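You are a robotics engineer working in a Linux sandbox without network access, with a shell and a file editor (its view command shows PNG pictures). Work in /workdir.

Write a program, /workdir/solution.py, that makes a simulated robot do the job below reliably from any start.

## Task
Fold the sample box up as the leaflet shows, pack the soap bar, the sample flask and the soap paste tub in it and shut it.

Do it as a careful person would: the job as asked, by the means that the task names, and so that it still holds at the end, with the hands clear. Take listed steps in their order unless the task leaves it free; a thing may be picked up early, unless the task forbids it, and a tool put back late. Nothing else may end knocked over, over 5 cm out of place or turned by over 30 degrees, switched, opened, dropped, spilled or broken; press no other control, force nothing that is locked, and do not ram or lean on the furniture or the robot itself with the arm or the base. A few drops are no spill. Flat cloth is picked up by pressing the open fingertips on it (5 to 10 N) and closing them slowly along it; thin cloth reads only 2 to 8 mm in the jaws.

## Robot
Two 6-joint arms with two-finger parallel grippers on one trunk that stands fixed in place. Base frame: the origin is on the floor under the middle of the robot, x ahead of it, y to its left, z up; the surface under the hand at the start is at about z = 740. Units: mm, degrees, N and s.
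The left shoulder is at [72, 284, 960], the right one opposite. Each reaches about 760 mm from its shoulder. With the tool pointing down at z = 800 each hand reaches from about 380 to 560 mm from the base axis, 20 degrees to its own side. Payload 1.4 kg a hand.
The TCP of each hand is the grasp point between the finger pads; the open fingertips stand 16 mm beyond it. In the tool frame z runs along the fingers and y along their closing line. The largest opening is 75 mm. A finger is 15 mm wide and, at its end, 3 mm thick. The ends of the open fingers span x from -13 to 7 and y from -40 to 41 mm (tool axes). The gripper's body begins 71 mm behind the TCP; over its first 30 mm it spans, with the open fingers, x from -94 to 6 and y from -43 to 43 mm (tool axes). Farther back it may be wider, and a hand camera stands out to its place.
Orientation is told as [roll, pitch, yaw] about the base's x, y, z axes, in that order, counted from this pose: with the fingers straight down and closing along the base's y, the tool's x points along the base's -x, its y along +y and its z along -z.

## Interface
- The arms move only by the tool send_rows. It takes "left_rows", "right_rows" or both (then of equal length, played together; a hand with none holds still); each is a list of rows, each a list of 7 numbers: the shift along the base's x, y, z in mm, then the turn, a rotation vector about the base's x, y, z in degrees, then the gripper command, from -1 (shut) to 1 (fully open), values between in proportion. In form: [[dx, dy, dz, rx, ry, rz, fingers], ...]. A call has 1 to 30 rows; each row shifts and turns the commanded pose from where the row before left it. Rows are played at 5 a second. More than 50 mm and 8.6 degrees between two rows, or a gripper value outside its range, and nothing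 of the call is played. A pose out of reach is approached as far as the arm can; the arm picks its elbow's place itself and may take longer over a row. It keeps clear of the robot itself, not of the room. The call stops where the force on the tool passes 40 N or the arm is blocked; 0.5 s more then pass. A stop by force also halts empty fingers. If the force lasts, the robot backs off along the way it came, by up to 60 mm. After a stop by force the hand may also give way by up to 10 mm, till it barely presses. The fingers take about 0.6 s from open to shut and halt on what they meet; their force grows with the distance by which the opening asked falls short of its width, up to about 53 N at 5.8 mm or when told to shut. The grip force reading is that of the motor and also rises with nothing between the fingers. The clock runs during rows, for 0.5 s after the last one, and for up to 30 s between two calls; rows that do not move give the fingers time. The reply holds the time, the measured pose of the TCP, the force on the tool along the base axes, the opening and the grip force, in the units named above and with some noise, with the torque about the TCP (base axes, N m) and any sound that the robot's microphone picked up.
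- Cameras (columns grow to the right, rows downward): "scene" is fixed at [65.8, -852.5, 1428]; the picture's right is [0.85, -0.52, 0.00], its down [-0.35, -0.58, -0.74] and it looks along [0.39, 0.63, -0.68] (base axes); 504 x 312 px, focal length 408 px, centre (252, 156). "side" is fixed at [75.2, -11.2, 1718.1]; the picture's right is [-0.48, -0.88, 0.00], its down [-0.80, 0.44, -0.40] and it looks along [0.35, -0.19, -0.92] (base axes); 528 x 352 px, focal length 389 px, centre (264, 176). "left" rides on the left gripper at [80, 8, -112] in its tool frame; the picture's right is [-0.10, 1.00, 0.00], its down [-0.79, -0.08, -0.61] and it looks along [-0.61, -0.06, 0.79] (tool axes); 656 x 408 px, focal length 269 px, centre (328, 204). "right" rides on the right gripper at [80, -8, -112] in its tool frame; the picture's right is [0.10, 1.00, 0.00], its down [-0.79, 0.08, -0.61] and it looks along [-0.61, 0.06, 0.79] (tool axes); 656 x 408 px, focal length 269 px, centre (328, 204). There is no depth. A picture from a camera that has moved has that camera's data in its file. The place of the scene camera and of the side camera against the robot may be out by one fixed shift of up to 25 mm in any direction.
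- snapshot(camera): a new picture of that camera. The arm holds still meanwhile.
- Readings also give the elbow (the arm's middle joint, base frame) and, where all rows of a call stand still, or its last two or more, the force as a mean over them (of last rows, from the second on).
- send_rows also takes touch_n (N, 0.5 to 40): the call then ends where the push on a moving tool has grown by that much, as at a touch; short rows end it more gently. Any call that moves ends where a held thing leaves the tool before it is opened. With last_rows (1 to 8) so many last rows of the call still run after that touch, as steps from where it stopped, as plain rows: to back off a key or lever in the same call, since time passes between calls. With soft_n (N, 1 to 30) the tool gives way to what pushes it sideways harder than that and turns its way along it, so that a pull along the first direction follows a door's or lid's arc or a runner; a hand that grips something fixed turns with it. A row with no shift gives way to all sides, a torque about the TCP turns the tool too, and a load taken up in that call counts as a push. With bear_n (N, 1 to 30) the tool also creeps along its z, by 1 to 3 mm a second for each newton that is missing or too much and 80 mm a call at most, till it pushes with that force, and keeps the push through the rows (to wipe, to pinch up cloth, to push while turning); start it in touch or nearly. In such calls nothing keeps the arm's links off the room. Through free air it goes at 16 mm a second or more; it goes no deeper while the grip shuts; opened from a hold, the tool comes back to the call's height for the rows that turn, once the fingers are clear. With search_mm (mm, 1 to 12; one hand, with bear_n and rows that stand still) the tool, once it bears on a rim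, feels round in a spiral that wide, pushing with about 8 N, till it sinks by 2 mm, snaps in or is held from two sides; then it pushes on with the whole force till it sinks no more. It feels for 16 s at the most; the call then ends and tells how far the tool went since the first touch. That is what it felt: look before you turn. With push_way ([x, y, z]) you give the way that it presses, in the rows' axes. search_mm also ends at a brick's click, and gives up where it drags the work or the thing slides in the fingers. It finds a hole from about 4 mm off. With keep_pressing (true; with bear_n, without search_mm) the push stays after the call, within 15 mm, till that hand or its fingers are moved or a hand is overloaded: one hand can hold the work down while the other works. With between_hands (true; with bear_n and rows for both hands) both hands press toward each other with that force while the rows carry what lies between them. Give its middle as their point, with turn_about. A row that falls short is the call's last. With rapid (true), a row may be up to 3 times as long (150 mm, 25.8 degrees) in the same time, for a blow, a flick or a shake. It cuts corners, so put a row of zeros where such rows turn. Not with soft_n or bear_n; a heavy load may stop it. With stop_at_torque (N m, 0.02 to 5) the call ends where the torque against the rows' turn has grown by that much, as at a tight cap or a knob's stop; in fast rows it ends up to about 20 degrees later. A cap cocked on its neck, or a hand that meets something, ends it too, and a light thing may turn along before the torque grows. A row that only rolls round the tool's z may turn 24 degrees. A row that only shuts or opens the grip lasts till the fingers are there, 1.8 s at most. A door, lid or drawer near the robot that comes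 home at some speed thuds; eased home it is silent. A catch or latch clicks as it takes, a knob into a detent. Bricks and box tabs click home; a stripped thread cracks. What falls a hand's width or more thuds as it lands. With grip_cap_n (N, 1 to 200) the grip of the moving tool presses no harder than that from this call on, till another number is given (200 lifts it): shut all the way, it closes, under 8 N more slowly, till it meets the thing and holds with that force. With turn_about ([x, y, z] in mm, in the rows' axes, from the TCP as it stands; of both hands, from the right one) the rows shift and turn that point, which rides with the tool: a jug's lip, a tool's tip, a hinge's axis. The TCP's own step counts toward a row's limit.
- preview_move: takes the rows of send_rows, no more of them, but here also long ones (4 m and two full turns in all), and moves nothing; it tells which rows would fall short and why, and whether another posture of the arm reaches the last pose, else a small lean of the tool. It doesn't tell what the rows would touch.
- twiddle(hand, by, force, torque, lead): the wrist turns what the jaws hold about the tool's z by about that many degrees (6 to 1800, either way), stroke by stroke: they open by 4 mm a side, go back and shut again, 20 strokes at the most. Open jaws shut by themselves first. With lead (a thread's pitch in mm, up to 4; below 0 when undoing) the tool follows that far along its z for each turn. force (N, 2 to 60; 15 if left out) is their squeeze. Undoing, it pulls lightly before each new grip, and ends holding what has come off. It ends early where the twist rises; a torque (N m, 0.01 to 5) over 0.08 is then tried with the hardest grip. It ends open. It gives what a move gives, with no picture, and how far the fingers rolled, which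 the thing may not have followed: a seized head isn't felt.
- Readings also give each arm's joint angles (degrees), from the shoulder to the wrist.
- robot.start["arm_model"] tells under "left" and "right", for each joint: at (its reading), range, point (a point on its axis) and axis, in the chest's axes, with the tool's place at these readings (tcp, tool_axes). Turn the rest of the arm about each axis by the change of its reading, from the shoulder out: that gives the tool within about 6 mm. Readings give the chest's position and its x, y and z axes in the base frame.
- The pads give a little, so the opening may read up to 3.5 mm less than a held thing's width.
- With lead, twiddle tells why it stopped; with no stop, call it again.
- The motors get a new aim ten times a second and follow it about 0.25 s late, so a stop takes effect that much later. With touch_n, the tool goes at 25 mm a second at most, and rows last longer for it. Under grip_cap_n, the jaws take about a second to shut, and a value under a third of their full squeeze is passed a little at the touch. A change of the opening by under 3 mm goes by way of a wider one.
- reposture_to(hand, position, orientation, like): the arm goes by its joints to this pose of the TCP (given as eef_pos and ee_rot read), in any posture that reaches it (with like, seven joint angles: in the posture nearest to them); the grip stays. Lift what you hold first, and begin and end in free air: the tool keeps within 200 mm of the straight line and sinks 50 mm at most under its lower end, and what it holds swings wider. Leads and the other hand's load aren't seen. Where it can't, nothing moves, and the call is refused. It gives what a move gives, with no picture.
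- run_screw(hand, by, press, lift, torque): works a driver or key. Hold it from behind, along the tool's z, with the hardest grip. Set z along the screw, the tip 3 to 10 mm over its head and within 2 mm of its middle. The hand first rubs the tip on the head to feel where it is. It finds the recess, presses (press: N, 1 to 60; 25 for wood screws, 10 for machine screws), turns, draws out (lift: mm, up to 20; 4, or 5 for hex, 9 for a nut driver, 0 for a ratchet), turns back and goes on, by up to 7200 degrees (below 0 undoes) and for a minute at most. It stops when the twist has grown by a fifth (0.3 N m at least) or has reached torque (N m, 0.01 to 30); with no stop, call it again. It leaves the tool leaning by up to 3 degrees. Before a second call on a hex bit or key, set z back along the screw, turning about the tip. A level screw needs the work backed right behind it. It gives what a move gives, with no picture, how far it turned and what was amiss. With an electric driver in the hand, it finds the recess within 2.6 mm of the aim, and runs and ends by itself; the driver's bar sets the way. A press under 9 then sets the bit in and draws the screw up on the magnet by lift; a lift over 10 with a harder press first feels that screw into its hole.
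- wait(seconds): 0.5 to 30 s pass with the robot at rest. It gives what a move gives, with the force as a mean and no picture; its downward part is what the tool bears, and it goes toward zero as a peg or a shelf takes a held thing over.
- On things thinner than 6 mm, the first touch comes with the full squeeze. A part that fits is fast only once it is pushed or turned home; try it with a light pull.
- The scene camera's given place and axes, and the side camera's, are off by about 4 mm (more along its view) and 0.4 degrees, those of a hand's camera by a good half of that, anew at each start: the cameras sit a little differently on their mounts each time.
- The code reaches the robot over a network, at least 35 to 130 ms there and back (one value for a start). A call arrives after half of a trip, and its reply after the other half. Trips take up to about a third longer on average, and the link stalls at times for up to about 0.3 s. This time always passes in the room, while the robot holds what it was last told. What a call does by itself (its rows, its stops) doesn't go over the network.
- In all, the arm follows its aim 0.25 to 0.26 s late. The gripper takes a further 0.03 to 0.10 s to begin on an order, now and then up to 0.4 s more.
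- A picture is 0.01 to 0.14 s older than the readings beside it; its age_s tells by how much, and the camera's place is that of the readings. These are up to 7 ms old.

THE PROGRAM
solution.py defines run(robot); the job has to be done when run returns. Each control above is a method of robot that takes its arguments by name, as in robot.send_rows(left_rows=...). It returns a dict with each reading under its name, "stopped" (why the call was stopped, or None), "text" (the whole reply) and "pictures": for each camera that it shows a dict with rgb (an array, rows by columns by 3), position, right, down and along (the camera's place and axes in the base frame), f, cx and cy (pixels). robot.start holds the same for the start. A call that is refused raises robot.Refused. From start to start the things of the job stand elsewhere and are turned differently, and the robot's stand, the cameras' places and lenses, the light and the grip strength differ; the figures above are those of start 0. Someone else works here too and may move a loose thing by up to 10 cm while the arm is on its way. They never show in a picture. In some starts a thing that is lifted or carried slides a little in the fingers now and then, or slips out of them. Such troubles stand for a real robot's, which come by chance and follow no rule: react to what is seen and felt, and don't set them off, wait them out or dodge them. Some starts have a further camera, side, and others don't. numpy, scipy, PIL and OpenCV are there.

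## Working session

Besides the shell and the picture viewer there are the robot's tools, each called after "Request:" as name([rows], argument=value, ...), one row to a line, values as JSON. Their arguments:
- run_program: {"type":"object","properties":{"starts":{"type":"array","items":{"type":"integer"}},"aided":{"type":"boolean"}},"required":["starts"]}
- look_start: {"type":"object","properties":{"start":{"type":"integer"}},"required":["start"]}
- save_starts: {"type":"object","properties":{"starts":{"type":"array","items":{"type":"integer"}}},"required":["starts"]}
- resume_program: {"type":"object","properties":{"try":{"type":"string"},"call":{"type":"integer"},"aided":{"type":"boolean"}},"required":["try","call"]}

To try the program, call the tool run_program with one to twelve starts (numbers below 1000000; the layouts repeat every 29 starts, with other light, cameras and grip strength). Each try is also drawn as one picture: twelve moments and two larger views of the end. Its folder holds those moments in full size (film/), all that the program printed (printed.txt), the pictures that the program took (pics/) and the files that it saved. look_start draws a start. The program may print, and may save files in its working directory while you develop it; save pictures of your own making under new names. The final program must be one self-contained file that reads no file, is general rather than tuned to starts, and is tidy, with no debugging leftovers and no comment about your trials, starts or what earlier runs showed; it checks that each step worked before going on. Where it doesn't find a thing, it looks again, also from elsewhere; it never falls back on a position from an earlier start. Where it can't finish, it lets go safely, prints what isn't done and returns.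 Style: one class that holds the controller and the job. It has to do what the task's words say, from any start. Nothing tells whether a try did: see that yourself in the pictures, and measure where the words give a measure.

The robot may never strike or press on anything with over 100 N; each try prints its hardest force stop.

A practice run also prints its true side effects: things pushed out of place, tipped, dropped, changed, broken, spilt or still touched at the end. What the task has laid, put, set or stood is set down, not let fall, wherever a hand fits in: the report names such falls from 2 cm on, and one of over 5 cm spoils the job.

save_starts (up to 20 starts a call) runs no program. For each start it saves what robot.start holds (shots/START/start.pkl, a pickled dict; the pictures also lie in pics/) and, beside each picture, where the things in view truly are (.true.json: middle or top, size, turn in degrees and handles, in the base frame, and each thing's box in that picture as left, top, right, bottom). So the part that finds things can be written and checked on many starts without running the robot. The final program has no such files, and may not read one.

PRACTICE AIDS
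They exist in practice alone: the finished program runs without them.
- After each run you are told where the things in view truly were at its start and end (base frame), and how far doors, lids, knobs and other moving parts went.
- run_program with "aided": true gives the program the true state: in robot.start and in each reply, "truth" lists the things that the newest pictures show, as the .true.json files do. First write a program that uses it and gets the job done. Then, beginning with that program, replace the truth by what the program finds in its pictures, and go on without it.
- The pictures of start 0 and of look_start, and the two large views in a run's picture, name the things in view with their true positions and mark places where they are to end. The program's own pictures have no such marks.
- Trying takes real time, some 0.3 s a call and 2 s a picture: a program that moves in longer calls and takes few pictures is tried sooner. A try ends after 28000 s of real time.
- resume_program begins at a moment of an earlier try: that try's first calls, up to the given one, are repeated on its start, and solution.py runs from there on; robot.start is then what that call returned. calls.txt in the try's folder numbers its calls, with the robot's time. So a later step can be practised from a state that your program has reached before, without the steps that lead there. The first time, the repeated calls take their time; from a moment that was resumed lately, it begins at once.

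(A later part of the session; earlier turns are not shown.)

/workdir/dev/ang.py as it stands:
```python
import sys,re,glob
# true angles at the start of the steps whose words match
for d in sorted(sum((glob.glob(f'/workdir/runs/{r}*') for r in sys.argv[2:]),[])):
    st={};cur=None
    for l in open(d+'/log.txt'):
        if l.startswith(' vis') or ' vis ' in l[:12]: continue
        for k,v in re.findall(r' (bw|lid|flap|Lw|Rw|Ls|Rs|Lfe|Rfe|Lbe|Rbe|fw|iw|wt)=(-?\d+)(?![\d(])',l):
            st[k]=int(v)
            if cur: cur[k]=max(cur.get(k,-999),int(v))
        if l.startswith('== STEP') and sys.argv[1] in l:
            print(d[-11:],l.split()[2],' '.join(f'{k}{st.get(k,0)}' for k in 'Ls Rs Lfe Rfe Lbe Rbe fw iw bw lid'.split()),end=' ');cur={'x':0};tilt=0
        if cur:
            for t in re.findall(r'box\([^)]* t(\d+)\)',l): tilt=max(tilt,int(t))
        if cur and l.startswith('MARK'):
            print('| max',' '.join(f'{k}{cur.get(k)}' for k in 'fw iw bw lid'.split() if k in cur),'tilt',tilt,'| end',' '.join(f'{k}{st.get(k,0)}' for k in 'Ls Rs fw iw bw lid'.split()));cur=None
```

```bash
cd /workdir; W=400 dev/st 095_start58 3 10 | sed -E 's/ (ask|bar|tub|let|box)\([^)]*\)//g' | grep -E "STEP|Rs=|vis obs" | cut -c1-150; cat src/25_track.py; python3 dev/ang.py "front ear" 095 094 | awk '!s[$1]++' | cut -c1-30 | tr '\n' ';'
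```

```text
== STEP 3 fold the right side up
107  R[115 50 1] e[-1. -1.1 -0.1] F[2 2 21] w45.1 g20 Rs=18
108  R[105 50 15] e[-5.3 -5.7 -4.3] F[-5 -2 25] w42.5 g21 Rs=66
110  R[105 50 15] e[-1.7 -5.3 -0.3] F[-3 0 23] w48.0 g0 Rs=37
111  R[115 50 3] e[3.3 -0. 1.4] F[-4 -1 4] w49.5 g1 Rs=34
112  R[115 50 3] e[-12. -1.4 0.6] F[-6 -2 8] w2.5 g26 Rs=85
113  R[92 50 37] e[-12.3 -3.1 -14.7] F[6 1 -1] w2.1 g32 Ls=1 Rs=81
114  R[64 50 25] e[-19.8 -7.3 -21.8] F[-1 0 16] w4.8 g34 Lbe=1 Rbe=1 Rs=127
116  R[92 50 37] e[-1.4 -4.1 -9.3] F[-4 -2 1] w2.6 g28 Rs=84 bw=-1
117  R[92 50 37] e[-8.4 -5.4 -9.1] F[-4 -2 2] w30.5 g0 Rs=77 bw=-0
 vis obs 3s [-1.2 0.6 -0.3]
== STEP 4 fold the left side up
131  R[97 0 30] e[-0.1 0.2 -1.5] F[-1 0 5] w2.1 g33 Rs=78 bw=0
132  R[150 70 31] e[3.4 0.6 0.4] F[-7 -3 1] w2.1 g32 Rs=79
133  R[150 70 31] e[0.8 0.1 0.7] F[-4 -3 0] w2.1 g33 Rs=78
134  R[150 70 31] e[0.6 0.1 1.] F[-2 -1 1] w30.6 g0 Rs=77
 vis obs 3s [-1.3 -1.7 -0.4]
166  L[-92 50 39] e[-3. 5.2 -3.5] F[-4 5 6] w2.5 g32 Ls=90 Rs=76
 vis obs 3s [-2. -2.1 -0.4]
== STEP 5 fold the left front ear in
 vis obs 3s [-1.3 -1.1 -0.5]
== STEP 6 fold the right front ear in
227  R[93 -115 32] e[0.3 0.8 1.9] F[-2 -1 6] w1.8 g45 Rfe=-1 Rs=86 bw=-3 lid=2
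233  R[56 -78 34] e[-1.4 0.6 2.7] F[-3 -1 1] w30.2 g0 Rfe=89 Rs=77
 vis obs 6s [-2.2 2. -0.1] Ls=86(82)
== STEP 7 fold the left back ear in
 vis obs 3s [0.8 -1.3 -0.6]
== STEP 8 fold the right back ear in
291  R[93 115 32] e[-1.6 1.9 -1.7] F[-4 -3 2] w2.0 g42 Rbe=-1 Rs=86
297  R[56 78 34] e[-4.9 0.4 -2.8] F[-1 0 0] w30.2 g0 Rbe=88 Rs=77
 vis obs 5s [-1.8 -3.4 -0.3]
== STEP 9 crease the inner wall
 vis obs 4s [-0.3 3.8 0.5]
339  L[12 -154 14] e[1.7 9.9 -5.7] F[1 1 26] w25.1 g0 Rfe=99 Rs=92 iw=10 wt=-1
341  L[12 -154 14] e[1.2 6.8 -4.7] F[0 2 24] w27.8 g0 Ls=82 Rfe=102 Rs=79 bw=0 fw=-0 wt=-2
344  L[21 -136 31] e[0.7 -1.7 0.8] F[-5 1 -2] w29.3 g0 Rfe=108 Rs=75 wt=-1
 vis obs 7s [0.6 2.7 -0.1] Ls=86(82) Rs=78(74) iw=4(10)
== STEP 10 crease the inner wall
 vis obs 3s [-0.3 4. -0.4] Rs=78(74) iw=1(10)
383  L[0 -154 14] e[11.1 -3.3 3.6] F[2 1 28] w48.0 g0 Rs=76 iw=31 wt=-1
384  L[0 -165 5] e[8. -3. -2.4] F[1 0 5] w49.6 g0 Rfe=89 Rs=75 iw=26
 vis obs 6s [-1.4 3. -0.4] iw=22(26)
    # ---- keeping track

    def in_sight(self, hand, q, points, blocks=()):
        """How well a hand's camera sees points of the box, past its fingers, the robot's body and some blocks."""
        view, cameras = self.robot.start["pictures"][hand], self.pose_at(hand, q) @ self.arms[hand].mount
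        points, eyes = carry(self.box, points), cameras[:, None, :3, 3]
        x, y, z = np.moveaxis(carry(inverse(cameras), points), -1, 0)
        past = points + (eyes - points) * (800 - points[:, 2:]) / (eyes - points)[..., 2:]
        seen = ((np.abs(x) * view["f"] < 0.92 * view["cx"] * z) & (np.abs(y) * view["f"] < 0.9 * view["cy"] * z)
                & (y < 0.9 * np.maximum(np.abs(x) - 0.3 * z, 0) - 0.16 * z) & (np.minimum(past, 2 * past - points)[..., 0] > 165))
        rays = np.linspace(eyes[:, 0], points.mean(0), 40, axis=1)
        seen = seen * np.interp(clearance((rays, 0), blocks), (3, 20), (0.1, 1))[..., None]
        return seen * np.interp(z, (150, 400), (1, 0.6)) * np.interp(unit(eyes - points)[..., 2], (0.4, 0.85), (0.3, 1))

    def view_of(self, points, weights, distances, least=0, blocks=()):
        """The picture of the hand that can see most of some points of the box, and which of them it shows."""
        stroke, choices = view_stroke(np.average(points, 0, weights), distances), []
        for hand in HANDS:
            if ways := self.ways_for(hand, stroke, self.box):
                sights = self.in_sight(hand, np.array([way.q[0] for way in ways]), points, blocks)
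                choices += [(sight @ weights * (1 - way.cost / 15), way, sight) for way, sight in zip(ways, sights)]
        worth, way, sight = max(choices, key=lambda choice: choice[0], default=(0, None, None))
        if worth <= least:
            return [], False
        self.travel(way.hand, way.q[0], 75)
        view = self.look(way.hand)
        self.travel(way.hand, REST)
        return [view], sight > 0

    def box_state(self):
        return np.r_[self.box[:2, 3], heading(self.box), list(self.angles.values())]

    def track_box(self, views, margins):
        """Fits the box to views, seeking it farther off where need be; gives how sure the fit is."""
        fixed = FRONT + SIDES if self.locked else ()
        margins, fits = {name: margins[name] for name in PANELS if name in margins and name not in fixed}, []
        for reach in (20, 112):
            if not fits or fits[0][1] < 0.6:
                fits.append(fit_box(views, self.box_state(), margins, reach))
        state, sure = max(fits, key=lambda fit: fit[1] + 0.15 * (fit is fits[0]))
        if sure > 0.35:
            self.put_box(on_table(*state[:3]))
            self.angles.update({name: angle for name, angle in zip(PANELS, state[3:]) if name not in fixed})
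        return sure

    def observe(self, focus=()):
        """Finds where the box and the samples are and how the panels stand, most closely those in focus."""
        self.handled.update(focus)
        for wanted in (0.75, 0.5, 0):
            views, margins = [self.look("scene")], dict.fromkeys(focus, 12)
            self.track_box(views, dict.fromkeys(focus, 40))
            before, points = self.box, self.card_points()
            weights = np.repeat([1 / len(PANELS) + (name in focus) / max(len(focus), 1) for name in PANELS], len(points) // len(PANELS))
            for least in (0, 0.13 * weights.sum()):
                view, shown = self.view_of(points, weights, (200, 260, 320), least)
                views, weights = views + view, np.where(shown, 0.05, 1) * weights
            sure = self.track_box(views, {name: 40 for name in SIDES + EARS + LID[2:] if name in self.handled} | margins)
            if sure > wanted and np.linalg.norm(gap(before, self.box)) < 40:
                break
            focus = (*focus, "front wall", "back wall")
        for view in views:
            self.spot_samples(view)

    def sight_sample(self, name, view):
        """A sample's pose as a view shows it, and the share of its silhouette that bears this out.

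        Where only a part of it shows, and that within its known outline, the known pose stands.
        """
        patches = sample_patches(name, view, self.table)
        fits = [fit_sample(name, view, patch) for patch in patches]
        fits += [(self.items[name], 0.5) for patch in patches if name in self.items and lies_within(name, view, patch, self.items[name])]
        pose, share = max(fits, key=lambda fit: fit[1], default=(np.eye(4), 0))
        turned = heading(inverse(pose) @ self.items.get(name, pose))
        if name != "soap paste tub":
            turned = 0 if name == "sample flask" and share > 0.8 else 180 * round(turned / 180)
        return pose @ turn(EZ, turned), share

    def spot_samples(self, view):
        """Notes the samples that a view shows for the first time, or clearly in another place."""
        for name in SAMPLES:
            pose, share = self.sight_sample(name, view)
            moved = np.linalg.norm(gap(self.items.get(name, np.eye(4)), pose))
            if share > 0.5 and moved > (np.linalg.norm((view["pose"] - pose)[:3, 3]) / 60 if share > 0.8 else 40):
                self.items[name] = pose

    def track_sample(self, name, view):
        pose, share = self.sight_sample(name, view)
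        if share > 0.35:
            self.items[name] = pose
        return share > 0.35

    def check_sample(self, name, view):
        """Sets a sample's place right across the line of sight; it must still be near where it was."""
        pose, share = self.sight_sample(name, view)
        step, ray = gap(self.items[name], pose), unit((pose - view["pose"])[:3, 3])
        step[:3] -= ray * (step[:3] @ ray)
        pixels = project(view, view["pose"], carry(self.items[name], 0.8 * sample_corners(name)))
        sight = np.linspace(view["pose"][:3, 3], self.items[name][:3, 3], 30), 3
        in_view = clearance(sight, self.room + self.loose_blocks(self.box, SAMPLES)) > 0
        if share > 0.2 and np.linalg.norm(step) < 14:
            self.items[name] = nudge(self.items[name], step * (1, 1, 0, 1, 1, 1))
        elif in_view and sample(np.float32(sample_mask(name, view) | (view["covered"] > 0)), pixels, 1).mean() < 0.6:
            self.spot_samples(view)
            raise InterruptedError("it is not where it was")

    def find_sample(self, name):
        """Looks closely at a sample where it was last seen, then all over the mat."""
        x, y = grid((-330, -130), (-300, -100, -450, 150, 380))
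        spots = [self.lying(name)[:3, 3]] if name in self.items else []
        for spot in spots + list(carry(inverse(self.box) @ self.table, np.c_[x, y, 0 * x])):
            for _ in range(2):
                blocks = furniture(self.table, 0) + self.loose_blocks(self.box, SAMPLES)
                views, _ = self.view_of(spot + 55 * COMPASS + 15 * EZ, np.ones(len(COMPASS)), (170, 220, 280, 340), 0, blocks)
                for view in views:
                    self.spot_samples(view)
                if not views or not self.track_sample(name, views[0]):
                    break
                if np.linalg.norm(spot - (spot := self.lying(name)[:3, 3])) < 40:
                    return
        raise InterruptedError(f"the {name} is not to be seen")

094_start31 3 Ls83 Rs83 Lfe-1 ;094_start32 3 Ls83 Rs83 Lfe-1 ;094_start38 4 Ls83 Rs81 Lfe-1 ;094_start40 3 Ls83 Rs83 Lfe-1 ;094_start41 3 Ls82 Rs82 Lfe-1 ;094_start43 3 Ls83 Rs83 Lfe-1 ;094_start44 3 Ls83 Rs82 Lfe-1 ;094_start48 3 Ls83 Rs83 Lfe-1 ;094_start49 3 Ls83 Rs83 Lfe-1 ;094_start52 3 Ls82 Rs82 Lfe-1 ;094_start54 3 Ls83 Rs82 Lfe-1 ;094_start55 4 Ls82 Rs82 Lfe-1 ;095_start31 3 Ls83 Rs83 Lfe-1 ;095_start32 4 Ls82 Rs83 Lfe-1 ;095_start38 3 Ls83 Rs83 Lfe-1 ;095_start41 3 Ls82 Rs82 Lfe-1 ;095_start42 3 Ls83 Rs82 Lfe-1 ;095_start43 3 Ls83 Rs83 Lfe-1 ;095_start45 3 Ls83 Rs83 Lfe-1 ;095_start50 3 Ls83 Rs83 Lfe-1 ;095_start54 3 Ls82 Rs82 Lfe-1 ;095_start56 3 Ls82 Rs83 Lfe-1 ;095_start58 5 Ls82 Rs76 Lfe-1 ;095_start62 4 Ls83 Rs82 Lfe-1 ;
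```

```bash
cd /workdir; W=400 dev/st 095_start41 26 27 | sed -E 's/ (ask|bar|tub|let)\([^)]*\)//g' | grep -v sure | cut -c1-150 | tail -48; W=400 dev/st 095_start58 12 | sed -E 's/ (ask|bar|tub|let)\([^)]*\)//g' | grep -v sure | cut -c1-170 | grep -v ' w7[45]\.'| tail -20
```

```text
1315  L[0 -42 54] e[0.8 4.4 10.8] F[2 -6 16] w50.8 g27 lid=84
1316  L[0 -42 54] e[0.8 4.4 10.2] F[0 -6 17] w50.9 g27 box(361 255 742 y172 t0) flap=106 lid=85
1317  L[0 -42 54] e[1. 4.2 9.] F[1 -5 17] w50.8 g28 Rw=94 box(361 255 742 y172 t1)
1318  L[0 -42 54] e[1. 4. 7.5] F[0 -6 18] w50.9 g28 box(361 255 743 y172 t1) flap=105 lid=87
1319  L[0 -42 54] e[0.9 4.2 6.6] F[1 -5 17] w51.3 g28 flap=104
1320  L[0 -42 54] e[1. 4.3 5.4] F[1 -7 17] w51.2 g29 box(361 255 744 y172 t2) lid=88
1322  L[0 -42 54] e[0.7 4.3 4.7] F[2 -5 10] w50.9 g28 box(361 255 745 y172 t2) flap=103 lid=90
1323  L[1 -37 92] e[-0.7 -5. 3.7] F[0 0 -3] w45.6 g0 box(361 256 741 y172 t0) flap=92 lid=84
1324  R[0 89 2] e[-1.5 2.7 -0.9] F[5 7 3] w0.0 g37 fw=89
1325  R[-1 117 71] e[-0.9 -0.5 2.6] F[-3 -5 -1] w0.0 g37
1326  L[78 -70 313] e[0.6 -5.1 7.6] F[-1 1 -1] w45.6 g0
1327  R[4 605 308] e[0.8 2.4 3.8] F[-1 0 2] w0.0 g37
1329  L[-5 -2 155] e[-1. -2.1 3.6] F[5 -1 -2] w74.8 g0
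1331  L[86 -75 313] e[1.6 -6.9 4.5] F[-2 1 2] w74.8 g0
1332  L[-24 37 90] e[-2. -5.7 2.5] F[0 -1 2] w74.8 g0
1334  L[86 -75 313] e[-1.5 -6.2 5.3] F[0 1 -2] w74.8 g0
 vis obs 4s [-0.4 1.8 0.3] flap=89(92) Lw=98(93)
MARK 26 call 1334
== STEP 27 shut the lid
 way right cost 1.54 base [0. 81.5 1.4] z [0. 0. -1.] x [0.9 -0.5 0.]
 way left cost 0.35 base [0. 81.5 1.4] z [-0.2 0. -1.] x [1. -0. -0.2]
1335  L[22 -25 71] e[-0.2 -4.9 1.8] F[0 0 2] w0.0 g40
 vis chk [0.4 -0.1 0.2]
1337  L[22 -25 32] e[-3. -2.8 15.6] F[1 -2 10] w0.0 g39 Ls=90 Rs=90 flap=85 fw=90 lid=95
1338  L[22 -25 32] e[-3.1 -2.7 14.4] F[-1 -7 19] w0.0 g40
1339  L[22 -25 32] e[-0.8 -1.2 13.] F[-1 -10 22] w0.0 g39 box(361 255 741 y172 t0)
1340  L[22 -25 26] e[-0.6 -1.3 18.3] F[1 -8 26] w0.0 g40
1341  L[22 -25 26] e[-0.5 -1.3 17.9] F[1 -9 28] w0.0 g39
1342  L[22 -25 26] e[0.3 -1.3 16.4] F[2 -7 31] w0.0 g38
1343  L[22 -25 26] e[0.4 -1. 16.] F[1 -9 33] w0.0 g39
1344  L[22 -25 26] e[0.7 -0.5 14.9] F[1 -8 32] w0.0 g39
1345  L[22 -25 26] e[0.6 -0.7 14.7] F[0 -10 34] w0.0 g39
1346  R[0 151 65] e[6.1 1.1 -0.5] F[0 0 2] w0.0 g37 box(361 254 741 y172 t0) bw=88
1347  R[0 121 55] e[4.4 -0.5 2.4] F[2 3 0] w0.0 g37
1349  R[0 77 84] e[5.2 -1.4 1.] F[4 5 1] w0.0 g37
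1350  L[22 -25 26] e[-0.7 -1. 17.5] F[2 -9 25] w0.0 g39 box(361 253 741 y172 t0)
1351  L[22 -55 71] e[0.8 -5.2 -0.1] F[-1 0 -2] w0.0 g39 box(361 254 741 y172 t0)
1352  L[78 -74 313] e[-0.7 -3.8 5.5] F[1 -2 -2] w0.0 g39
!! failed the lid did not come up
1354  R[0 77 84] e[5.1 -0.6 0.2] F[4 4 1] w0.0 g37
1355  L[78 -74 313] e[-0.6 -4.2 5.7] F[1 -1 -2] w0.0 g39
1356  R[4 601 308] e[5.3 1.6 4.5] F[-2 -1 2] w0.0 g37
1358  L[-6 4 89] e[-1.3 -2.6 3.5] F[5 -1 1] w74.5 g0
1360  L[85 -77 313] e[1.9 -4.7 5.2] F[-1 -1 2] w74.5 g0
1361  L[-7 -4 89] e[-1.1 -3.5 2.2] F[0 -1 2] w74.5 g0
1363  L[85 -77 313] e[-0.5 -2.5 7.] F[1 0 -1] w74.5 g0
!! vision obs 7s [1. 3.3 0.7] bw=95(88) lid=84(95) flap=62(85) Lw=99(93)
MARK 27 call 1363
 vis chk [-1.5 -2.3 0.2]
479  L[65 -149 45] e[-0.5 -0.1 1.5] F[4 1 2] w33.8 g0
480  L[65 -99 45] e[0.4 -0.5 5.4] F[-4 -1 0] w33.9 g0 fw=77 iw=51
482  L[65 -75 52] e[1.2 1.5 2.8] F[-1 -2 0] w33.4 g0 Lfe=91 Rfe=91 fw=91 iw=56 wt=4
483  L[65 -77 58] e[-3. 3. -5.5] F[5 -1 4] w43.0 g0 Lfe=90 Rfe=89 fw=79 iw=81 wt=7
484  L[65 -72 50] e[-3.4 8.4 -2.3] F[4 -1 7] w34.8 g6 Lfe=94 Rbe=87 Rfe=103 Rs=80 fw=91 iw=86
485  L[65 -74 41] e[-3.3 10.1 7.9] F[3 -4 12] w29.3 g14 Lfe=106 Rfe=105 Rs=81 fw=92 iw=92 wt=5
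486  L[65 -78 24] e[-2.8 11.4 25.2] F[1 -5 21] w23.6 g28 Ls=82 Rfe=104 Rs=82 iw=94
487  L[65 -78 24] e[-2.6 11.2 25.] F[2 -3 20] w23.5 g28 Lfe=105 Ls=83 iw=95
488  L[65 -78 24] e[-2.5 9.9 24.9] F[2 -5 20] w21.0 g52 Lfe=104 Rfe=103 Rs=83 iw=101 wt=2
!! failed the inner wall did not come down
490  L[65 -78 24] e[-2.2 2.2 24.7] F[1 -3 11] w6.5 g53 Lfe=90 Ls=88 Rfe=90 Rs=88 fw=91 iw=138 wt=5
491  L[65 -78 24] e[-1.2 6.2 15.9] F[2 -1 4] w20.2 g0 Ls=87 Rs=86 fw=89 iw=127 wt=7
492  R[4 33 6] e[0.8 -2.6 -0.8] F[1 3 1] w0.0 g41 Ls=86
493  L[62 -78 40] e[1.4 5.7 1.] F[0 2 -1] w20.9 g2 box(342 -39 741 y170 t0) lid=0 wt=6
494  L[138 -367 309] e[1. -0.9 4.1] F[-2 0 2] w20.3 g0 Lfe=89 Ls=83 Rfe=89 Rs=77 box(342 -41 741 y171 t0) fw=54 iw=77 wt=2
495  R[14 52 32] e[1.6 -4.1 4.] F[-1 -2 -3] w0.0 g41
496  R[12 314 315] e[3.1 -0.6 3.9] F[-1 -1 -3] w0.0 g41
!! vision obs 8s [-1.9 1.5 -0.6] Rfe=22(89) ask[-3. 9. 0.]
MARK 12 call 503
```

```bash
cd /workdir; cat dev/devtail.py; for d in runs/095_*; do echo ${d: -7} $(tail -1 $d/calls.txt | cut -c1-40) $(grep "^cpu" $d/log.txt | tail -1) pics $(ls $d/pics | grep -c png); done; head -5 runs/095_start43/calls.txt | cut -c1-200; grep "^cpu" runs/095_start43/log.txt | tr '\n' ';'
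```

```text
import pickle, time, os, sys
DRY=globals().get('DRY');MODE='log'
np.set_printoptions(precision=1, suppress=True, linewidth=200)
SH={'inner wall':'iw','wall top':'wt','front wall':'fw','back wall':'bw','lid':'lid','lid flap':'flap','left side':'Ls','right side':'Rs','left front ear':'Lfe','right front ear':'Rfe','left back ear':'Lbe','right back ear':'Rbe','left lid wing':'Lw','right lid wing':'Rw'}
class Link:
    def __init__(s, robot, owner): s.r=robot; s.o=owner; s.start=robot.start; s.Refused=robot.Refused
    def __getattr__(s, name):
        def call(**k):
            try: r=getattr(s.r,name)(**k)
            except s.Refused as e: s.o.p('!! refused',name,str(e)[:150]);raise
            s.o.calls+=1
            if 'truth' in r:
                s.o.seen=r['truth']
                for t in r['truth']: s.o.T[t['name'].replace('sample box ','')]=t
            if r.get('stopped') or 'out of reach' in r['text']: s.o.p(s.o.calls,'stop',(r['stopped'] or '')[8:200],*[l[:150] for l in r['text'].split('\n') if 'reach' in l],*['w%.1f g%.0f'%(r[h+'_width'],r[h+'_gripper_force']) for h in HANDS],s.o.truth())
            return r
        return call
class Dev(BoxPacker):
    def __init__(s, robot, state=None):
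        s.calls=0; s.T={}; s.seen=robot.start.get('truth',[])
        for t in s.seen: s.T[t['name'].replace('sample box ','')]=t
        if state: s.__dict__.update(pickle.loads(state)); s.robot=Link(robot,s)
        else: super().__init__(Link(robot,s))
        s.log=open('log.txt','w')
        for a in s.arms.values(): a.__dict__.setdefault('load',np.zeros((0,3)));a.push=np.r_[a.push,0,0][:6]
    def p(s,*a): print(*a,file=s.log,flush=True)
    def mark(s,name):
        pickle.dump({k:v for k,v in s.__dict__.items() if k not in('robot','log','fit')},open(f'state_{name}.pkl','wb'))
        s.p('MARK',name,'call',s.calls)
    def truth(s):
        o=[]
        for t in s.seen:
            n=t['name'].replace('sample box ','')
            if n in SH and (abs(t['now'])>0.5 or (SH[n]+'=')[:3] in getattr(s,'told',{})): o.append('%s=%.0f'%(SH[n],t['now']+1e-3))
            if n in SAMPLES or 'leaflet' in n: o.append('%s(%d %d %d y%d t%d)'%(n[-3:],*t['centre'],t['yaw'],t['tilt']))
            if t['name']=='sample box': o.append('box(%d %d %d y%d t%d)'%(*t['centre'],t['yaw'],t['tilt']))
        new=[x for x in sorted(o) if s.__dict__.setdefault('told',{}).get(x[:3])!=x];s.told.update({x[:3]:x for x in new})
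        return ' '.join(new)
    def true_place(s):
        b=s.T['sample box'];return np.array([*b['centre'][:2],b['yaw']])
    def play(s,tracks,**k):
        for h,t in tracks.items():
            m=min(leeway(q) for q,*_ in t)
            if m<2: s.p('!! leeway',h,round(m),min((q for q,*_ in t),key=leeway))
            assert m>-25
        q0={h:s.read_joints(h) for h in tracks}
        try: return super().play(tracks,**k)
        finally:
            with open('moves.pk','ab') as f:
                for h in tracks: a=s.arms[h];pickle.dump((h,sys._getframe(1).f_code.co_name,q0[h],s.read_joints(h),joints_for(h,a.sent@shift(0,0,TIP)),a.way,a.push,a.aim-s.true_joints(h),len(tracks[h])),f)
            r=s.reading;B=inverse(s.box) if s.box is not None else np.eye(4)
            extra=[l for l in r['text'].split('\n') if not l.startswith(('left_','right_','chest','clock','left joints','right joints')) and 'mean' not in l and 'stops so far' not in l]
            s.p(s.calls,r['clock'],*['%s aim%s e%s F%s w%.1f g%.0f'%(h[0].upper(),(B@s.aim(h))[:3,3].round().astype(int),gap(B@s.aim(h),B@s.tip(h))[:3],(B[:3,:3]@r[h+'_ft_force']).round().astype(int),r[h+'_width'],r[h+'_gripper_force']) for h in tracks],*extra,s.truth())
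    def look(s,camera):
        v=super().look(camera)
        pickle.dump(dict({k:x for k,x in v.items() if k not in('image','mat','hidden','covered','plain','edges')},angles=s.angles,T=s.T,seen=s.seen,box=s.box,arms=s.arms,reading={k:x for k,x in s.reading.items() if k!='pictures'}),open('v%03d_%s.pkl'%(s.calls,camera),'wb'))
        v['file']='v%03d_%s.pkl'%(s.calls,camera);s.p(s.calls,'look',camera,s.truth())
        return v
    def find_mount(s,*a):
        if not DRY: super().find_mount(*a)
    def fit_blank(s,view,guess,reach):
        if DRY: return guess,0,0
        t=time.process_time();o=super().fit_blank(view,guess,reach);s.p('  fit_blank seen',o[2],gap(guess,o[0]),'%.1fs'%(time.process_time()-t));return o
    def calibrate(s):
        super().calibrate();s.p('  calib',s.box_state()[:3],*[s.arms[h].error[:6] for h in HANDS])
    def survey(s):
        super().survey()
        for x in s.sightings: del x.view
        s.scene_pose=1
        if s.T: s.off=s.box@inverse(on_table(*s.true_place()))
        s.p('  survey',s.scene_shift,gap(np.eye(4),s.table),list(s.items))
    def compare(s,tag,guard):
        if not s.T or not hasattr(s,'off'): return s.p('  vis',tag,s.box_state().round().astype(int),*[s.lying(n)[:3,3].round() for n in s.items])
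        B=s.off@on_table(*s.true_place());e=gap(np.eye(4),inverse(B)@s.box)[[0,1,5]]
        t={n:s.T[n]['now'] if n in s.T and not(s.locked and n in FRONT+SIDES) else s.angles[n] for n in PANELS};d={n:s.angles[n]-t[n] for n in PANELS}
        d['inner wall']+=d.pop('wall top')+d['front wall'];d['lid']+=d['back wall']
        it={n:(s.items[n][:3,3]-carry(s.off,s.T[n]['centre'])) for n in s.items if n in s.T}
        bad=guard and (np.abs(e).max()>9 or max(map(abs,d.values()))>13)
        s.p('!! vision' if bad else '  vis',tag,e,*['%s=%.0f(%.0f)'%(SH[n],s.angles[n],t[n]) for n in d if guard and abs(d[n])>3],*['%s%s'%(n[-3:],x.round()) for n,x in it.items() if guard and np.abs(x).max()>8])
        if bad and MODE=='guard': s.put_box(B);s.angles.update(t)
    def observe(s,*a):
        t=time.process_time();super().observe(*a);s.compare('obs %.0fs'%(time.process_time()-t),1)
    def check_box(s,w):
        try: super().check_box(w)
        finally: s.compare('chk',0)
    def track_box(s,views,m):
        pickle.dump(([v['file'] for v in views],s.box_state(),m,s.locked),open('tracks.pk','ab'))
        q=super().track_box(views,m);s.p('  sure %.2f'%q,len(views));return q
    def track_sample(s,name,view):
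        P,q=s.sight_sample(name,view);s.p('  sample',name,'%.2f'%q,P[:3,3]-carry(getattr(s,'off',np.eye(4)),s.T[name]['centre']) if name in s.T else '')
        return super().track_sample(name,view)
    def check_sample(s,name,view):
        P,q=s.sight_sample(name,view);t=carry(getattr(s,'off',np.eye(4)),s.T[name]['centre']) if name in s.T else 0;b=s.items[name]
        try: super().check_sample(name,view)
        finally: s.p('  chks',name,'%.2f'%q,*(x[:3,3]-t for x in (b,P,s.items[name])))
    def transfer(s,n,w): show(s,w);super().transfer(n,w)
    def prepare(s,*a,**k):
        t=time.process_time();w=super().prepare(*a,**k);show(s,w);return w
    def slide_box(s,t):
        s.p('=to',gap(np.eye(4),inverse(s.table)@t[-1])[[0,1,5]].round());super().slide_box(t)
    def check_card(s,h):
        if not DRY: super().check_card(h)
    def attempt(s,words,method,arguments):
        s.n=getattr(s,'n',0)+1;s.p('== STEP',s.n,words);t=time.process_time()
        def m(*a):
            try: method(*a)
            except InterruptedError as e: s.p('!! failed',e);raise
        super().attempt(words,m,arguments);s.mark(str(s.n));s.p('cpu %.0f'%(time.process_time()-t))
        s.tr=getattr(s,'tr',[])+[words]
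        if s.n>=globals().get('LAST',99) or s.tr.count(words)>=globals().get('MAXTRY',5)+('ear' in words) or time.time()>BUILT+globals().get('MINUTES',76)*60: raise SystemExit
def retruth(c):
    if not hasattr(c,'off'): c.off=c.box@inverse(on_table(*c.true_place()))
    c.box=c.off@on_table(*c.true_place())

def trueroom(c):
    for n in ('soap bar','sample flask','soap paste tub'):
        if n in c.T:
            t=c.T[n];c.items[n]=getattr(c,'off',np.eye(4))@shift(*t['centre'])@turn(EZ,t['yaw'])
def show(c,w):
    for x in (w,getattr(w,'hold',None)):
        if x: R=(x.base@x.grip);c.p('  way',x.hand,'cost %.2f'%x.cost,'base',x.base[:3,3],'z',R[:3,2],'x',R[:3,0])
def setroom(c,tb):
    P=c.table=on_table(*tb)
    c.room=furniture(P,10)
def trueangles(c):
    for n in PANELS:
        if n in c.T: c.angles[n]=c.T[n]['now']
_agreement=agreement
def agreement(views,states,gate):
    r=_agreement(views,states,gate)
    if len(states)==2 and gate==8: open('agree.txt','a').write('%s\n'%r)
    return r
start31 925 2525.1 s send_rows cpu 47 pics 166
start32 1030 2483.8 s send_rows cpu 8 pics 165
start38 960 2474.6 s send_rows cpu 11 pics 159
start41 1363 3130.8 s send_rows cpu 9 pics 219
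start42 1278 3589.8 s send_rows cpu 108 pics 248
start43 965 2417.8 s send_rows cpu 9 pics 165
start45 916 2271.1 s send_rows cpu 6 pics 154
start50 968 2382.6 s send_rows cpu 7 pics 161
start54 1428 3523.7 s send_rows cpu 11 pics 212
start56 1249 3509.1 s send_rows cpu 84 pics 242
start58 1443 3653.9 s send_rows cpu 45 pics 225
start62 895 2244.5 s send_rows cpu 17 pics 149
1 0.1 s snapshot
2 2.9 s send_rows
3 5.5 s send_rows
4 5.6 s snapshot
5 9.9 s send_rows
cpu 3;cpu 3;cpu 4;cpu 6;cpu 5;cpu 5;cpu 17;cpu 5;cpu 10;cpu 15;cpu 25;cpu 34;cpu 12;cpu 13;cpu 4;cpu 16;cpu 18;cpu 11;cpu 9;cpu 10;cpu 7;cpu 9;
```

```bash
cd /workdir; cat src/47_pack.py src/90_run.py src/08_class.py; sed -n 1,14p src/00_head.py; cat src/04_box.py
```

```text
    # ---- packing

    def sample_ways(self, name, askew, first, second):
        """Ways to hold a sample at one of the second places with a grip that also serves at one of the first."""
        ways = []
        for hand in HANDS:
            firsts = self.ways_for(hand, sample_stroke(name, first, sample_grips(name, askew)), self.box)
            if firsts := firsts[:12] + firsts[12::len(firsts) // 24 + 1]:
                shared = np.array([way.grip for way in firsts]), np.array([way.cost for way in firsts])
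                ways += self.ways_for(hand, sample_stroke(name, second, shared), self.box)
        return sorted(ways, key=lambda way: way.cost)

    def lying(self, name):
        """Where a sample's underside is, in the box."""
        return inverse(self.box) @ self.items[name] @ shift(0, 0, -SAMPLES[name][0][2] / 2)

    def is_inside(self, name):
        return name in self.items and np.all(np.abs(self.lying(name)[:2, 3]) < (88, 80))

    def is_packed(self, name):
        """Whether a sample was set down in the box, clear of where the wings and the flap come down, and leaves room for the others."""
        if not self.is_inside(name) or name in self.fallen:
            return False
        (length, width, _), pose = SAMPLES[name][0], self.lying(name)
        reach = np.abs(pose[:2, :2]) @ (length / 2, width / 2) if length > width else width / 2
        off = np.abs(carry(self.slots(name)[0] - pose, np.outer((-0.5, 0.5), (length - width) * EX))[..., :2]).max((1, 2)).min()
        in_way = off > 8 and any(self.slots(other)[1].min() > 4 for other in SAMPLES if not self.is_inside(other))
        return np.all(np.abs(pose[:2, 3] - (0, 7)) + reach < (79, 71)) and pose[2, 3] < 12 and not in_way

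    def free_places(self, name, route=()):
        """Places on the mat where a sample can be put down clear of all else, and of the box on a route; far ones cost most."""
        x, y, yaw = grid(range(-385, 0, 45), range(-480, 441, 45), range(0, 360, 45))
        places = self.table @ shift(x, y, 0) @ turn(EZ, yaw)
        blocks = BODY + furniture(self.table, 10) + [block for box in (self.box, *route) for block in self.loose_blocks(box, (name,), -9)]
        blocks.append((self.box, (-90, -80, 0), (90, 80, 50)))
        places = places[(clearance((carry(places, [(-25, 0, 0), (25, 0, 0)]), 28), blocks) > 18) & (places[:, 0, 3] > 220)]
        x, y = places[:, :2, 3].T
        stretch = np.maximum(np.hypot(x - 60, np.abs(y) - 300) - 520, 0)
        return inverse(self.box) @ places, np.linalg.norm((places - self.items[name])[:, :3, 3], axis=1) / 400 + (stretch / 60) ** 2

    def slots(self, name):
        """A sample's places in the box; those that another sample takes up cost most."""
        (length, width, height), across, along = SAMPLES[name]
        x, yaw = grid(across, range(0, 360, 180 if length > width else 30))
        places = shift(x, along, CARD) @ turn(EZ, yaw)
        ends = carry(self.box @ places, [(end * (length - width) / 2, 0, height / 2) for end in (-1, 0, 1)])
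        return places, np.clip(-clearance((ends, width / 2), self.room + self.loose_blocks(self.box, (*PANELS, name))), 0, None)

    def plan_transfer(self, name, route):
        """The way to put a sample out of a route's way, or else into the box, if need be by way of a better place on the mat."""
        here, slots = ([self.lying(name)], [0]), self.slots(name)
        if route:
            return next(iter(self.sample_ways(name, True, here, self.free_places(name, route))), None)
        ways = self.sample_ways(name, False, here, slots)
        if not ways or ways[0].cost > 3.5:
            stops = self.sample_ways(name, False, slots, self.free_places(name))
            stops = list({way.base.tobytes(): way for way in stops[::-1] if not ways or way.cost < ways[0].cost - 1}.values())
            if stops:
                ways = self.sample_ways(name, True, here, ([way.base for way in stops], [way.cost for way in stops])) or ways
        return ways[0] if ways else None

    def roomier_place(self, name):
        """Where the box hinders taking a sample up or putting it in, a route to where it doesn't."""
        pick = self.plan(sample_stroke(name, ([self.lying(name)], [0]), sample_grips(name, True), PANELS), self.box)
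        put = sample_stroke(name, self.slots(name), sample_grips(name, False))
        if not pick or self.is_inside(name):
            return None
        balls = np.r_[pick.balls[0], [self.items[name][:3, 3]]], np.r_[pick.balls[1], 50]
        if clearance(balls, self.loose_blocks(self.box, SAMPLES)) > 10 and self.plan(put, self.box, None, 6):
            return None
        routes = (route for route in self.box_routes()
                  if clearance(balls, self.loose_blocks(route[-1], SAMPLES)) > 25 and name not in self.in_way(route))
        return next((route for route in islice(routes, 0, 200, 4) if self.plan(put, route[-1], None, 4)), None)

    def transfer(self, name, put):
        """Takes a sample to where a way puts it."""
        hand, (length, width, height) = put.hand, SAMPLES[name][0]
        pick = SimpleNamespace(hand=hand, base=self.lying(name), grip=put.grip)

        def held():
            return self.reading[hand + "_width"] > 12

        self.come_to(pick, shift(0, 0, 35), width + 20)
        self.check_sample(name, self.look(hand))
        pick.base = self.lying(name)
        self.go(pick, shift(0, 0, 25))
        self.settle(hand, 2)
        self.go(pick, np.eye(4), speed=30)
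        self.settle(hand, 3, 1)
        self.grip(hand, 0, grip_cap_n=7)
        self.grip(hand, 0)
        self.grip(hand, 0, grip_cap_n=40)
        del self.items[name]
        self.arms[hand].load = carry(inverse(put.grip), [(end * (length - width) / 2, 0, height) for end in (-1, 1)])
        if held() and self.go(pick, shift(0, 0, 20)):
            self.travel(hand, self.joints(hand, self.place_of(put, shift(0, 0, 65 if put.base[2, 3] > 1 else 20))))
        if held():
            self.settle(hand, 2)
            self.go(put, shift(0, 0, 10), speed=40)
        if held():
            self.settle(hand, 2)
            self.go(put, np.eye(4), push=-4 * EZ, speed=12)
        self.fallen = self.fallen - {name} if held() else self.fallen | {name}
        self.arms[hand].load = np.zeros((0, 3))
        self.items[name] = self.tip(hand) @ inverse(put.grip) @ shift(0, 0, height / 2)
        self.go(put)
        self.grip(hand, self.reading[hand + "_width"] + 11, grip_cap_n=200)
        self.move(hand, shift(0, 0, 55) @ self.aim(hand))



def run(robot):
    BoxPacker(robot).work()
class BoxPacker:
    """The controller of both arms and the job that they do."""

"""Folds the sample box, packs the three soap samples in it and shuts it."""
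from collections import Counter
from contextlib import suppress
from functools import partial
from itertools import islice
from types import SimpleNamespace

import cv2
import numpy as np
from scipy.optimize import least_squares
from scipy.sparse.csgraph import dijkstra
from scipy.spatial import cKDTree
from scipy.spatial.transform import Rotation

def card_rims():
    """Points round every panel of the flat blank, with their normals, their panels and whether the card is cut there."""
    points = [outline_points(STEP)]
    for pose, low, high in FACES:
        ring = edge_points(carry(pose, [low, -low, high, high * (-1, 1, 1), low])[:, :2], STEP)
        points.append(ring[[cv2.pointPolygonTest(BLANK, tuple(point[:2]), True) > 2 for point, _ in ring]])
    points, outward = np.concatenate(points).swapaxes(0, 1)
    points = points - CARD / 2 * EZ
    panel = np.argmin([block_distance(points - outward, face) for face in FACES], 0)
    cut = np.min([block_distance(points, (pose, low, -low)) for pose, low, _ in FACES[1:]], 0) > 0.5
    return np.rec.fromarrays([points, outward, panel, cut], [("point", float, 3), ("outward", float, 3), ("panel", int), ("cut", bool)])


STEP = 2.5
FACES = [(pose, np.array([-half, 0, 0]), np.array([half, width, 0])) for pose, half, width in
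         [(shift(0, -81.5, CARD / 2), 91.5, 163)] + [(flat_crease(name), *PANELS[name][3:]) for name in PANELS]]
RIMS = card_rims()


def panel_poses(states):
    """Poses of the floor and all panels for states of the box: its x, y and yaw, then the angles of its creases."""
    values = np.moveaxis(states, -1, 0)
    return np.stack([on_table(*values[:3]) @ pose for pose in folded(dict(zip(PANELS, values[3:]))).values()], -3)


def face_points(state):
    """Points spread over the floor and all panels."""
    x, y = grid(np.linspace(-0.85, 0.85, 9), np.linspace(0.15, 0.85, 5))
    return np.concatenate([carry(pose @ flat, np.c_[x, y, 0 * x] * high) for pose, (flat, _, high) in zip(panel_poses(state), FACES)])


def carry_each(poses, points, weight=1):
    """Each point, or with no weight each direction, taken along by its own pose."""
    return np.einsum("...ij,...j->...i", poses[..., :3, :3], points) + weight * poses[..., :3, 3]


def finger_mask(view, mount, width):
    """Where a hand's camera sees its own fingers."""
    mask = np.zeros(view["rgb"].shape[:2], np.uint8)
    for side in (1, -1):
        corners = (np.r_[FINGER, [(-60, 37.5, -70), (6, 37.5, -70)]] + (0, width / 2 - 37.5, -TIP)) * (1, side, 1)
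        cv2.fillConvexPoly(mask, cv2.convexHull(np.int32(project(view, mount, corners))), 1)
    return mask


def find_edges(view, fingers):
    """Notes in a view where card borders on the mat or has a brown cut edge, as rows of pixel, normal and kind."""
    image = cv2.GaussianBlur(view["image"], (0, 0), 1.2)
    green = image[..., 1] - image[..., 0]
    dark = cv2.morphologyEx(np.uint8((image.max(2) < 42) & (np.abs(green) < 4)), cv2.MORPH_OPEN, np.ones((9, 9)))
    view["mat"] = np.float32((green > 4 + 0.06 * image[..., 1]) & (green < 0.4 * image[..., 1]) & (image[..., 2] < 1.08 * image[..., 1]))
    view["covered"] = np.float32(fingers | dark)
    view["hidden"] = np.float32(cv2.dilate(fingers | dark | (np.ptp(image, axis=2) > 75), np.ones((9, 9))))
    contrast = cv2.morphologyEx(image[..., 0], cv2.MORPH_GRADIENT, np.ones((9, 9))) / (image[..., 0] + 30)
    view["plain"] = np.float32(contrast < 0.12) * (1 - view["hidden"]) * (image[..., 1] > 70)
    slope = np.dstack([cv2.Sobel(green, -1, 1, 0), cv2.Sobel(green, -1, 0, 1)]) / 8
    steep = np.linalg.norm(slope, axis=2)
    rows, columns = (part[:32000] for part in np.nonzero((steep > 0.8) & (view["hidden"] == 0) | (steep == steep.max())))
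    pixels, normals = np.c_[columns, rows].astype(float), unit(cv2.GaussianBlur(slope, (0, 0), 1.2)[rows, columns])
    before, here, after = sample(steep, pixels + np.array([-1, 0, 1])[:, None, None] * normals)
    beyond, inner, outer = sample(green, pixels + np.array([-10, -2, 3])[:, None, None] * normals)
    on_mat = sample(view["mat"], pixels + 3.5 * normals) > 0.5
    keep = (here >= before) & (here > after) & np.where(on_mat, inner < 0.5 * outer, (inner < -5) & (outer > 0.5 * inner) & (beyond > 0.6 * inner))
    peak = 0.5 * (before - after)[keep] / (before - 2 * here + after)[keep]
    view["edges"] = np.c_[pixels[keep] + peak[:, None] * normals[keep], 8 * normals[keep], 20 * on_mat[keep]]


def expected_edges(view, camera, states, rims):
    """The edges that a view should show of some rims, for each state of the box.

    Every rim has an outer line, seen against the mat or where it is cut, and if it is cut an inner line too.
    """
    poses = inverse(camera) @ panel_poses(states)
    own = poses[..., rims.panel, :, :]
    points, outward, face = carry_each(own, rims.point), carry_each(own, rims.outward, 0), own[..., :3, 2]
    across = unit(np.cross(np.cross(face, outward), points) * (points * face).sum(-1, keepdims=True))
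    beside, covered, backed = points + 3 * across, False, False
    for i, (flat, _, (half, width, _)) in enumerate(FACES):
        local = inverse(poses[..., i, :, :] @ flat)
        eye, rays = local[..., None, :3, 3], carry(local * (1, 1, 1, 0), beside)
        part = -eye[..., 2] / (rays[..., 2] + 1e-9)
        hit = (np.abs(eye + rays * part[..., None] - width / 2 * EY) < (half + 1, width / 2 + 1, 1)).all(-1) & (rims.panel != i)
        covered, backed = covered | hit & (part < 1), backed | hit
    brown = rims.cut & ((outward * unit(points)).sum(-1) < -0.3) & ~covered
    lift = CARD / 2 * np.sign((across * face).sum(-1, keepdims=True))
    normals = 8 * unit(across[..., :2])
    lines = [np.concatenate([project(view, np.eye(4), points + side * lift * face), side * normals, 0 * lift + kind], -1)
             for side, kind in ((1, 20), (1, 0), (-1, 0))]
    against = (sample(view["mat"], project(view, np.eye(4), points - 6 * outward), 0)
               + sample(view["plain"], lines[0][..., :2], 0) * (brown | ~backed))
    return SimpleNamespace(lines=np.concatenate(lines, -2), shown=np.concatenate([~backed, brown, brown], -1),
                           flat=np.concatenate([rims.point + side * lift * EZ for side in (1, 1, -1)], -2),
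                           against=(against * view["f"] / np.maximum(points[..., 2], 50)).mean(-1) * STEP * len(RIMS) / 2)


def agreement(views, states, gate):
    """For each state of the box, the length of the edges that it explains, less that of its rims where the mat shows."""
    scores, rims = np.zeros(len(states)), RIMS[::int(gate / 2)]
    for first in range(0, len(states), 40):
        for view in views:
            model = expected_edges(view, view["pose"], states[first:first + 40], rims)
            scores[first:first + 40] -= model.against
            for i, (lines, shown) in enumerate(zip(model.lines, model.shown), first):
                distances = cKDTree(lines[shown]).query(view["edges"][::2], distance_upper_bound=gate)[0]
                scores[i] += 2 * np.maximum(1 - (distances / gate) ** 2, 0).sum()
    return scores


def refine_box(views, start, spread):
    """The state near a start that fits the views best, each camera being a little off; with the pixels for it and against it."""
    prior = np.r_[start, np.zeros(6 * len(views))]
    weights = 1 / np.r_[spread, np.tile((1.5, 1.5, 2.5, 0.6, 0.6, 0.4), len(views))] ** 2
    x = prior.copy()
    for gate in (12, 12, 9, 7, 5, 4, 4):
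        trials = x + 0.01 * np.eye(len(x) + 1, len(x), -1)
        poses, misses, found, against = panel_poses(trials[:, :len(start)]), [], 0, 0
        for view, errors in zip(views, np.split(trials[:, len(start):].T, len(views))):
            pivot = shift(*carry(view["pose"], 150 * EZ))
            cameras = (pivot @ shift(*errors[:3]) @ turn(EX, errors[3]) @ turn(EY, errors[4]) @ turn(EZ, errors[5])
                       @ inverse(pivot) @ view["pose"])
            model = expected_edges(view, cameras[0], x[:len(start)], RIMS)
            shown = np.nonzero(model.shown)[0]
            distances, nearest = cKDTree(model.lines[shown]).query(view["edges"], distance_upper_bound=gate)
            edges, nearest = view["edges"][distances < gate], shown[nearest[distances < gate]]
            points = carry_each((inverse(cameras)[:, None] @ poses)[:, RIMS.panel[nearest % len(RIMS)]], model.flat[nearest])
            alike = (edges[:, 2:4] * model.lines[nearest, 2:4]).sum(1) > 54
            misses.append(((project(view, np.eye(4), points) - edges[:, :2]) * model.lines[nearest, 2:4] / 8).sum(-1)[:, alike])
            found, against = found + alike.sum(), against + model.against
        misses = np.concatenate(misses, 1)
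        slopes, step = (misses[1:] - misses[0]) / 0.01, np.zeros(len(x))
        for _ in range(4):
            trust = slopes / 6 / (1 + (3.5 * (misses[0] + step @ slopes) / gate) ** 2)
            step = np.linalg.solve(trust @ slopes.T + np.diag(weights), weights * (prior - x) - trust @ misses[0])
        x = x + step
    return x[:len(start)], found, against


def best_of(views, state, changes, gate, margin):
    """The state, or else that change of it which the views bear out clearly better."""
    states = state + np.r_[[0 * state], changes]
    lowest = np.min([carry(poses @ flat, width * EY)[:, 2] for poses, (flat, _, (_, width, _)) in zip(panel_poses(states).swapaxes(0, 1), FACES)], 0)
    states = states[lowest > min(lowest[0], TABLE) - 3]
    return states[np.argmax(agreement(views, states, gate) + margin * (np.arange(len(states)) == 0))]


def seek_angles(views, state, margins):
    """Tries the creases at all their angles, one by one, and in pairs where one carries the other."""
    axes = dict(zip(PANELS, np.eye(len(state))[3:]))
    for name, margin in margins.items():
        if name == "front wall":
            wall, hook = grid((0, *range(27, 91, 9)), range(0, 181, 12))
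            angles = {name: wall, "wall top": hook ** 2 / 360, "inner wall": hook - hook ** 2 / 360}
        elif name == "back wall":
            wall, slope = grid(range(0, 91, 11), range(0, 181, 4))
            keep = np.abs(slope - wall - 40) < 55
            angles = {name: wall[keep], "lid": (slope - wall)[keep]}
        elif name in ("wall top", "inner wall", "lid"):
            continue
        else:
            angles = {name: np.arange(0, 126, 5)}
        state = best_of(views, state, sum(np.outer(values - state @ axes[key], axes[key]) for key, values in angles.items()), 6, margin)
    return state


def fit_box(views, state, margins, reach):
    """The state of the box, sought within a reach (mm) of its last place and at all angles of some creases; and how sure it is."""
    offsets = np.linspace(-reach, reach, 3 + reach // 9)
    state = best_of(views, state, np.transpose(grid(offsets, offsets, np.linspace(-0.7 * reach, 0.7 * reach, 3 + reach // 5)))
                    @ np.eye(3, len(state)), 8, 12)
    for _ in range(3):
        before, *_ = refine_box(views, state, np.r_[10, 10, 4, np.full(len(PANELS), 0.5)])
        state = seek_angles(views, before, margins)
        steady = np.array_equal(state, before)
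        state[3:] *= state[3:] > 4
        state, found, against = refine_box(views, state, np.r_[6, 6, 2, np.where(state[3:], 4, 1)])
        if steady:
            break
    return state, found / (found + 3 * against + 60)
```

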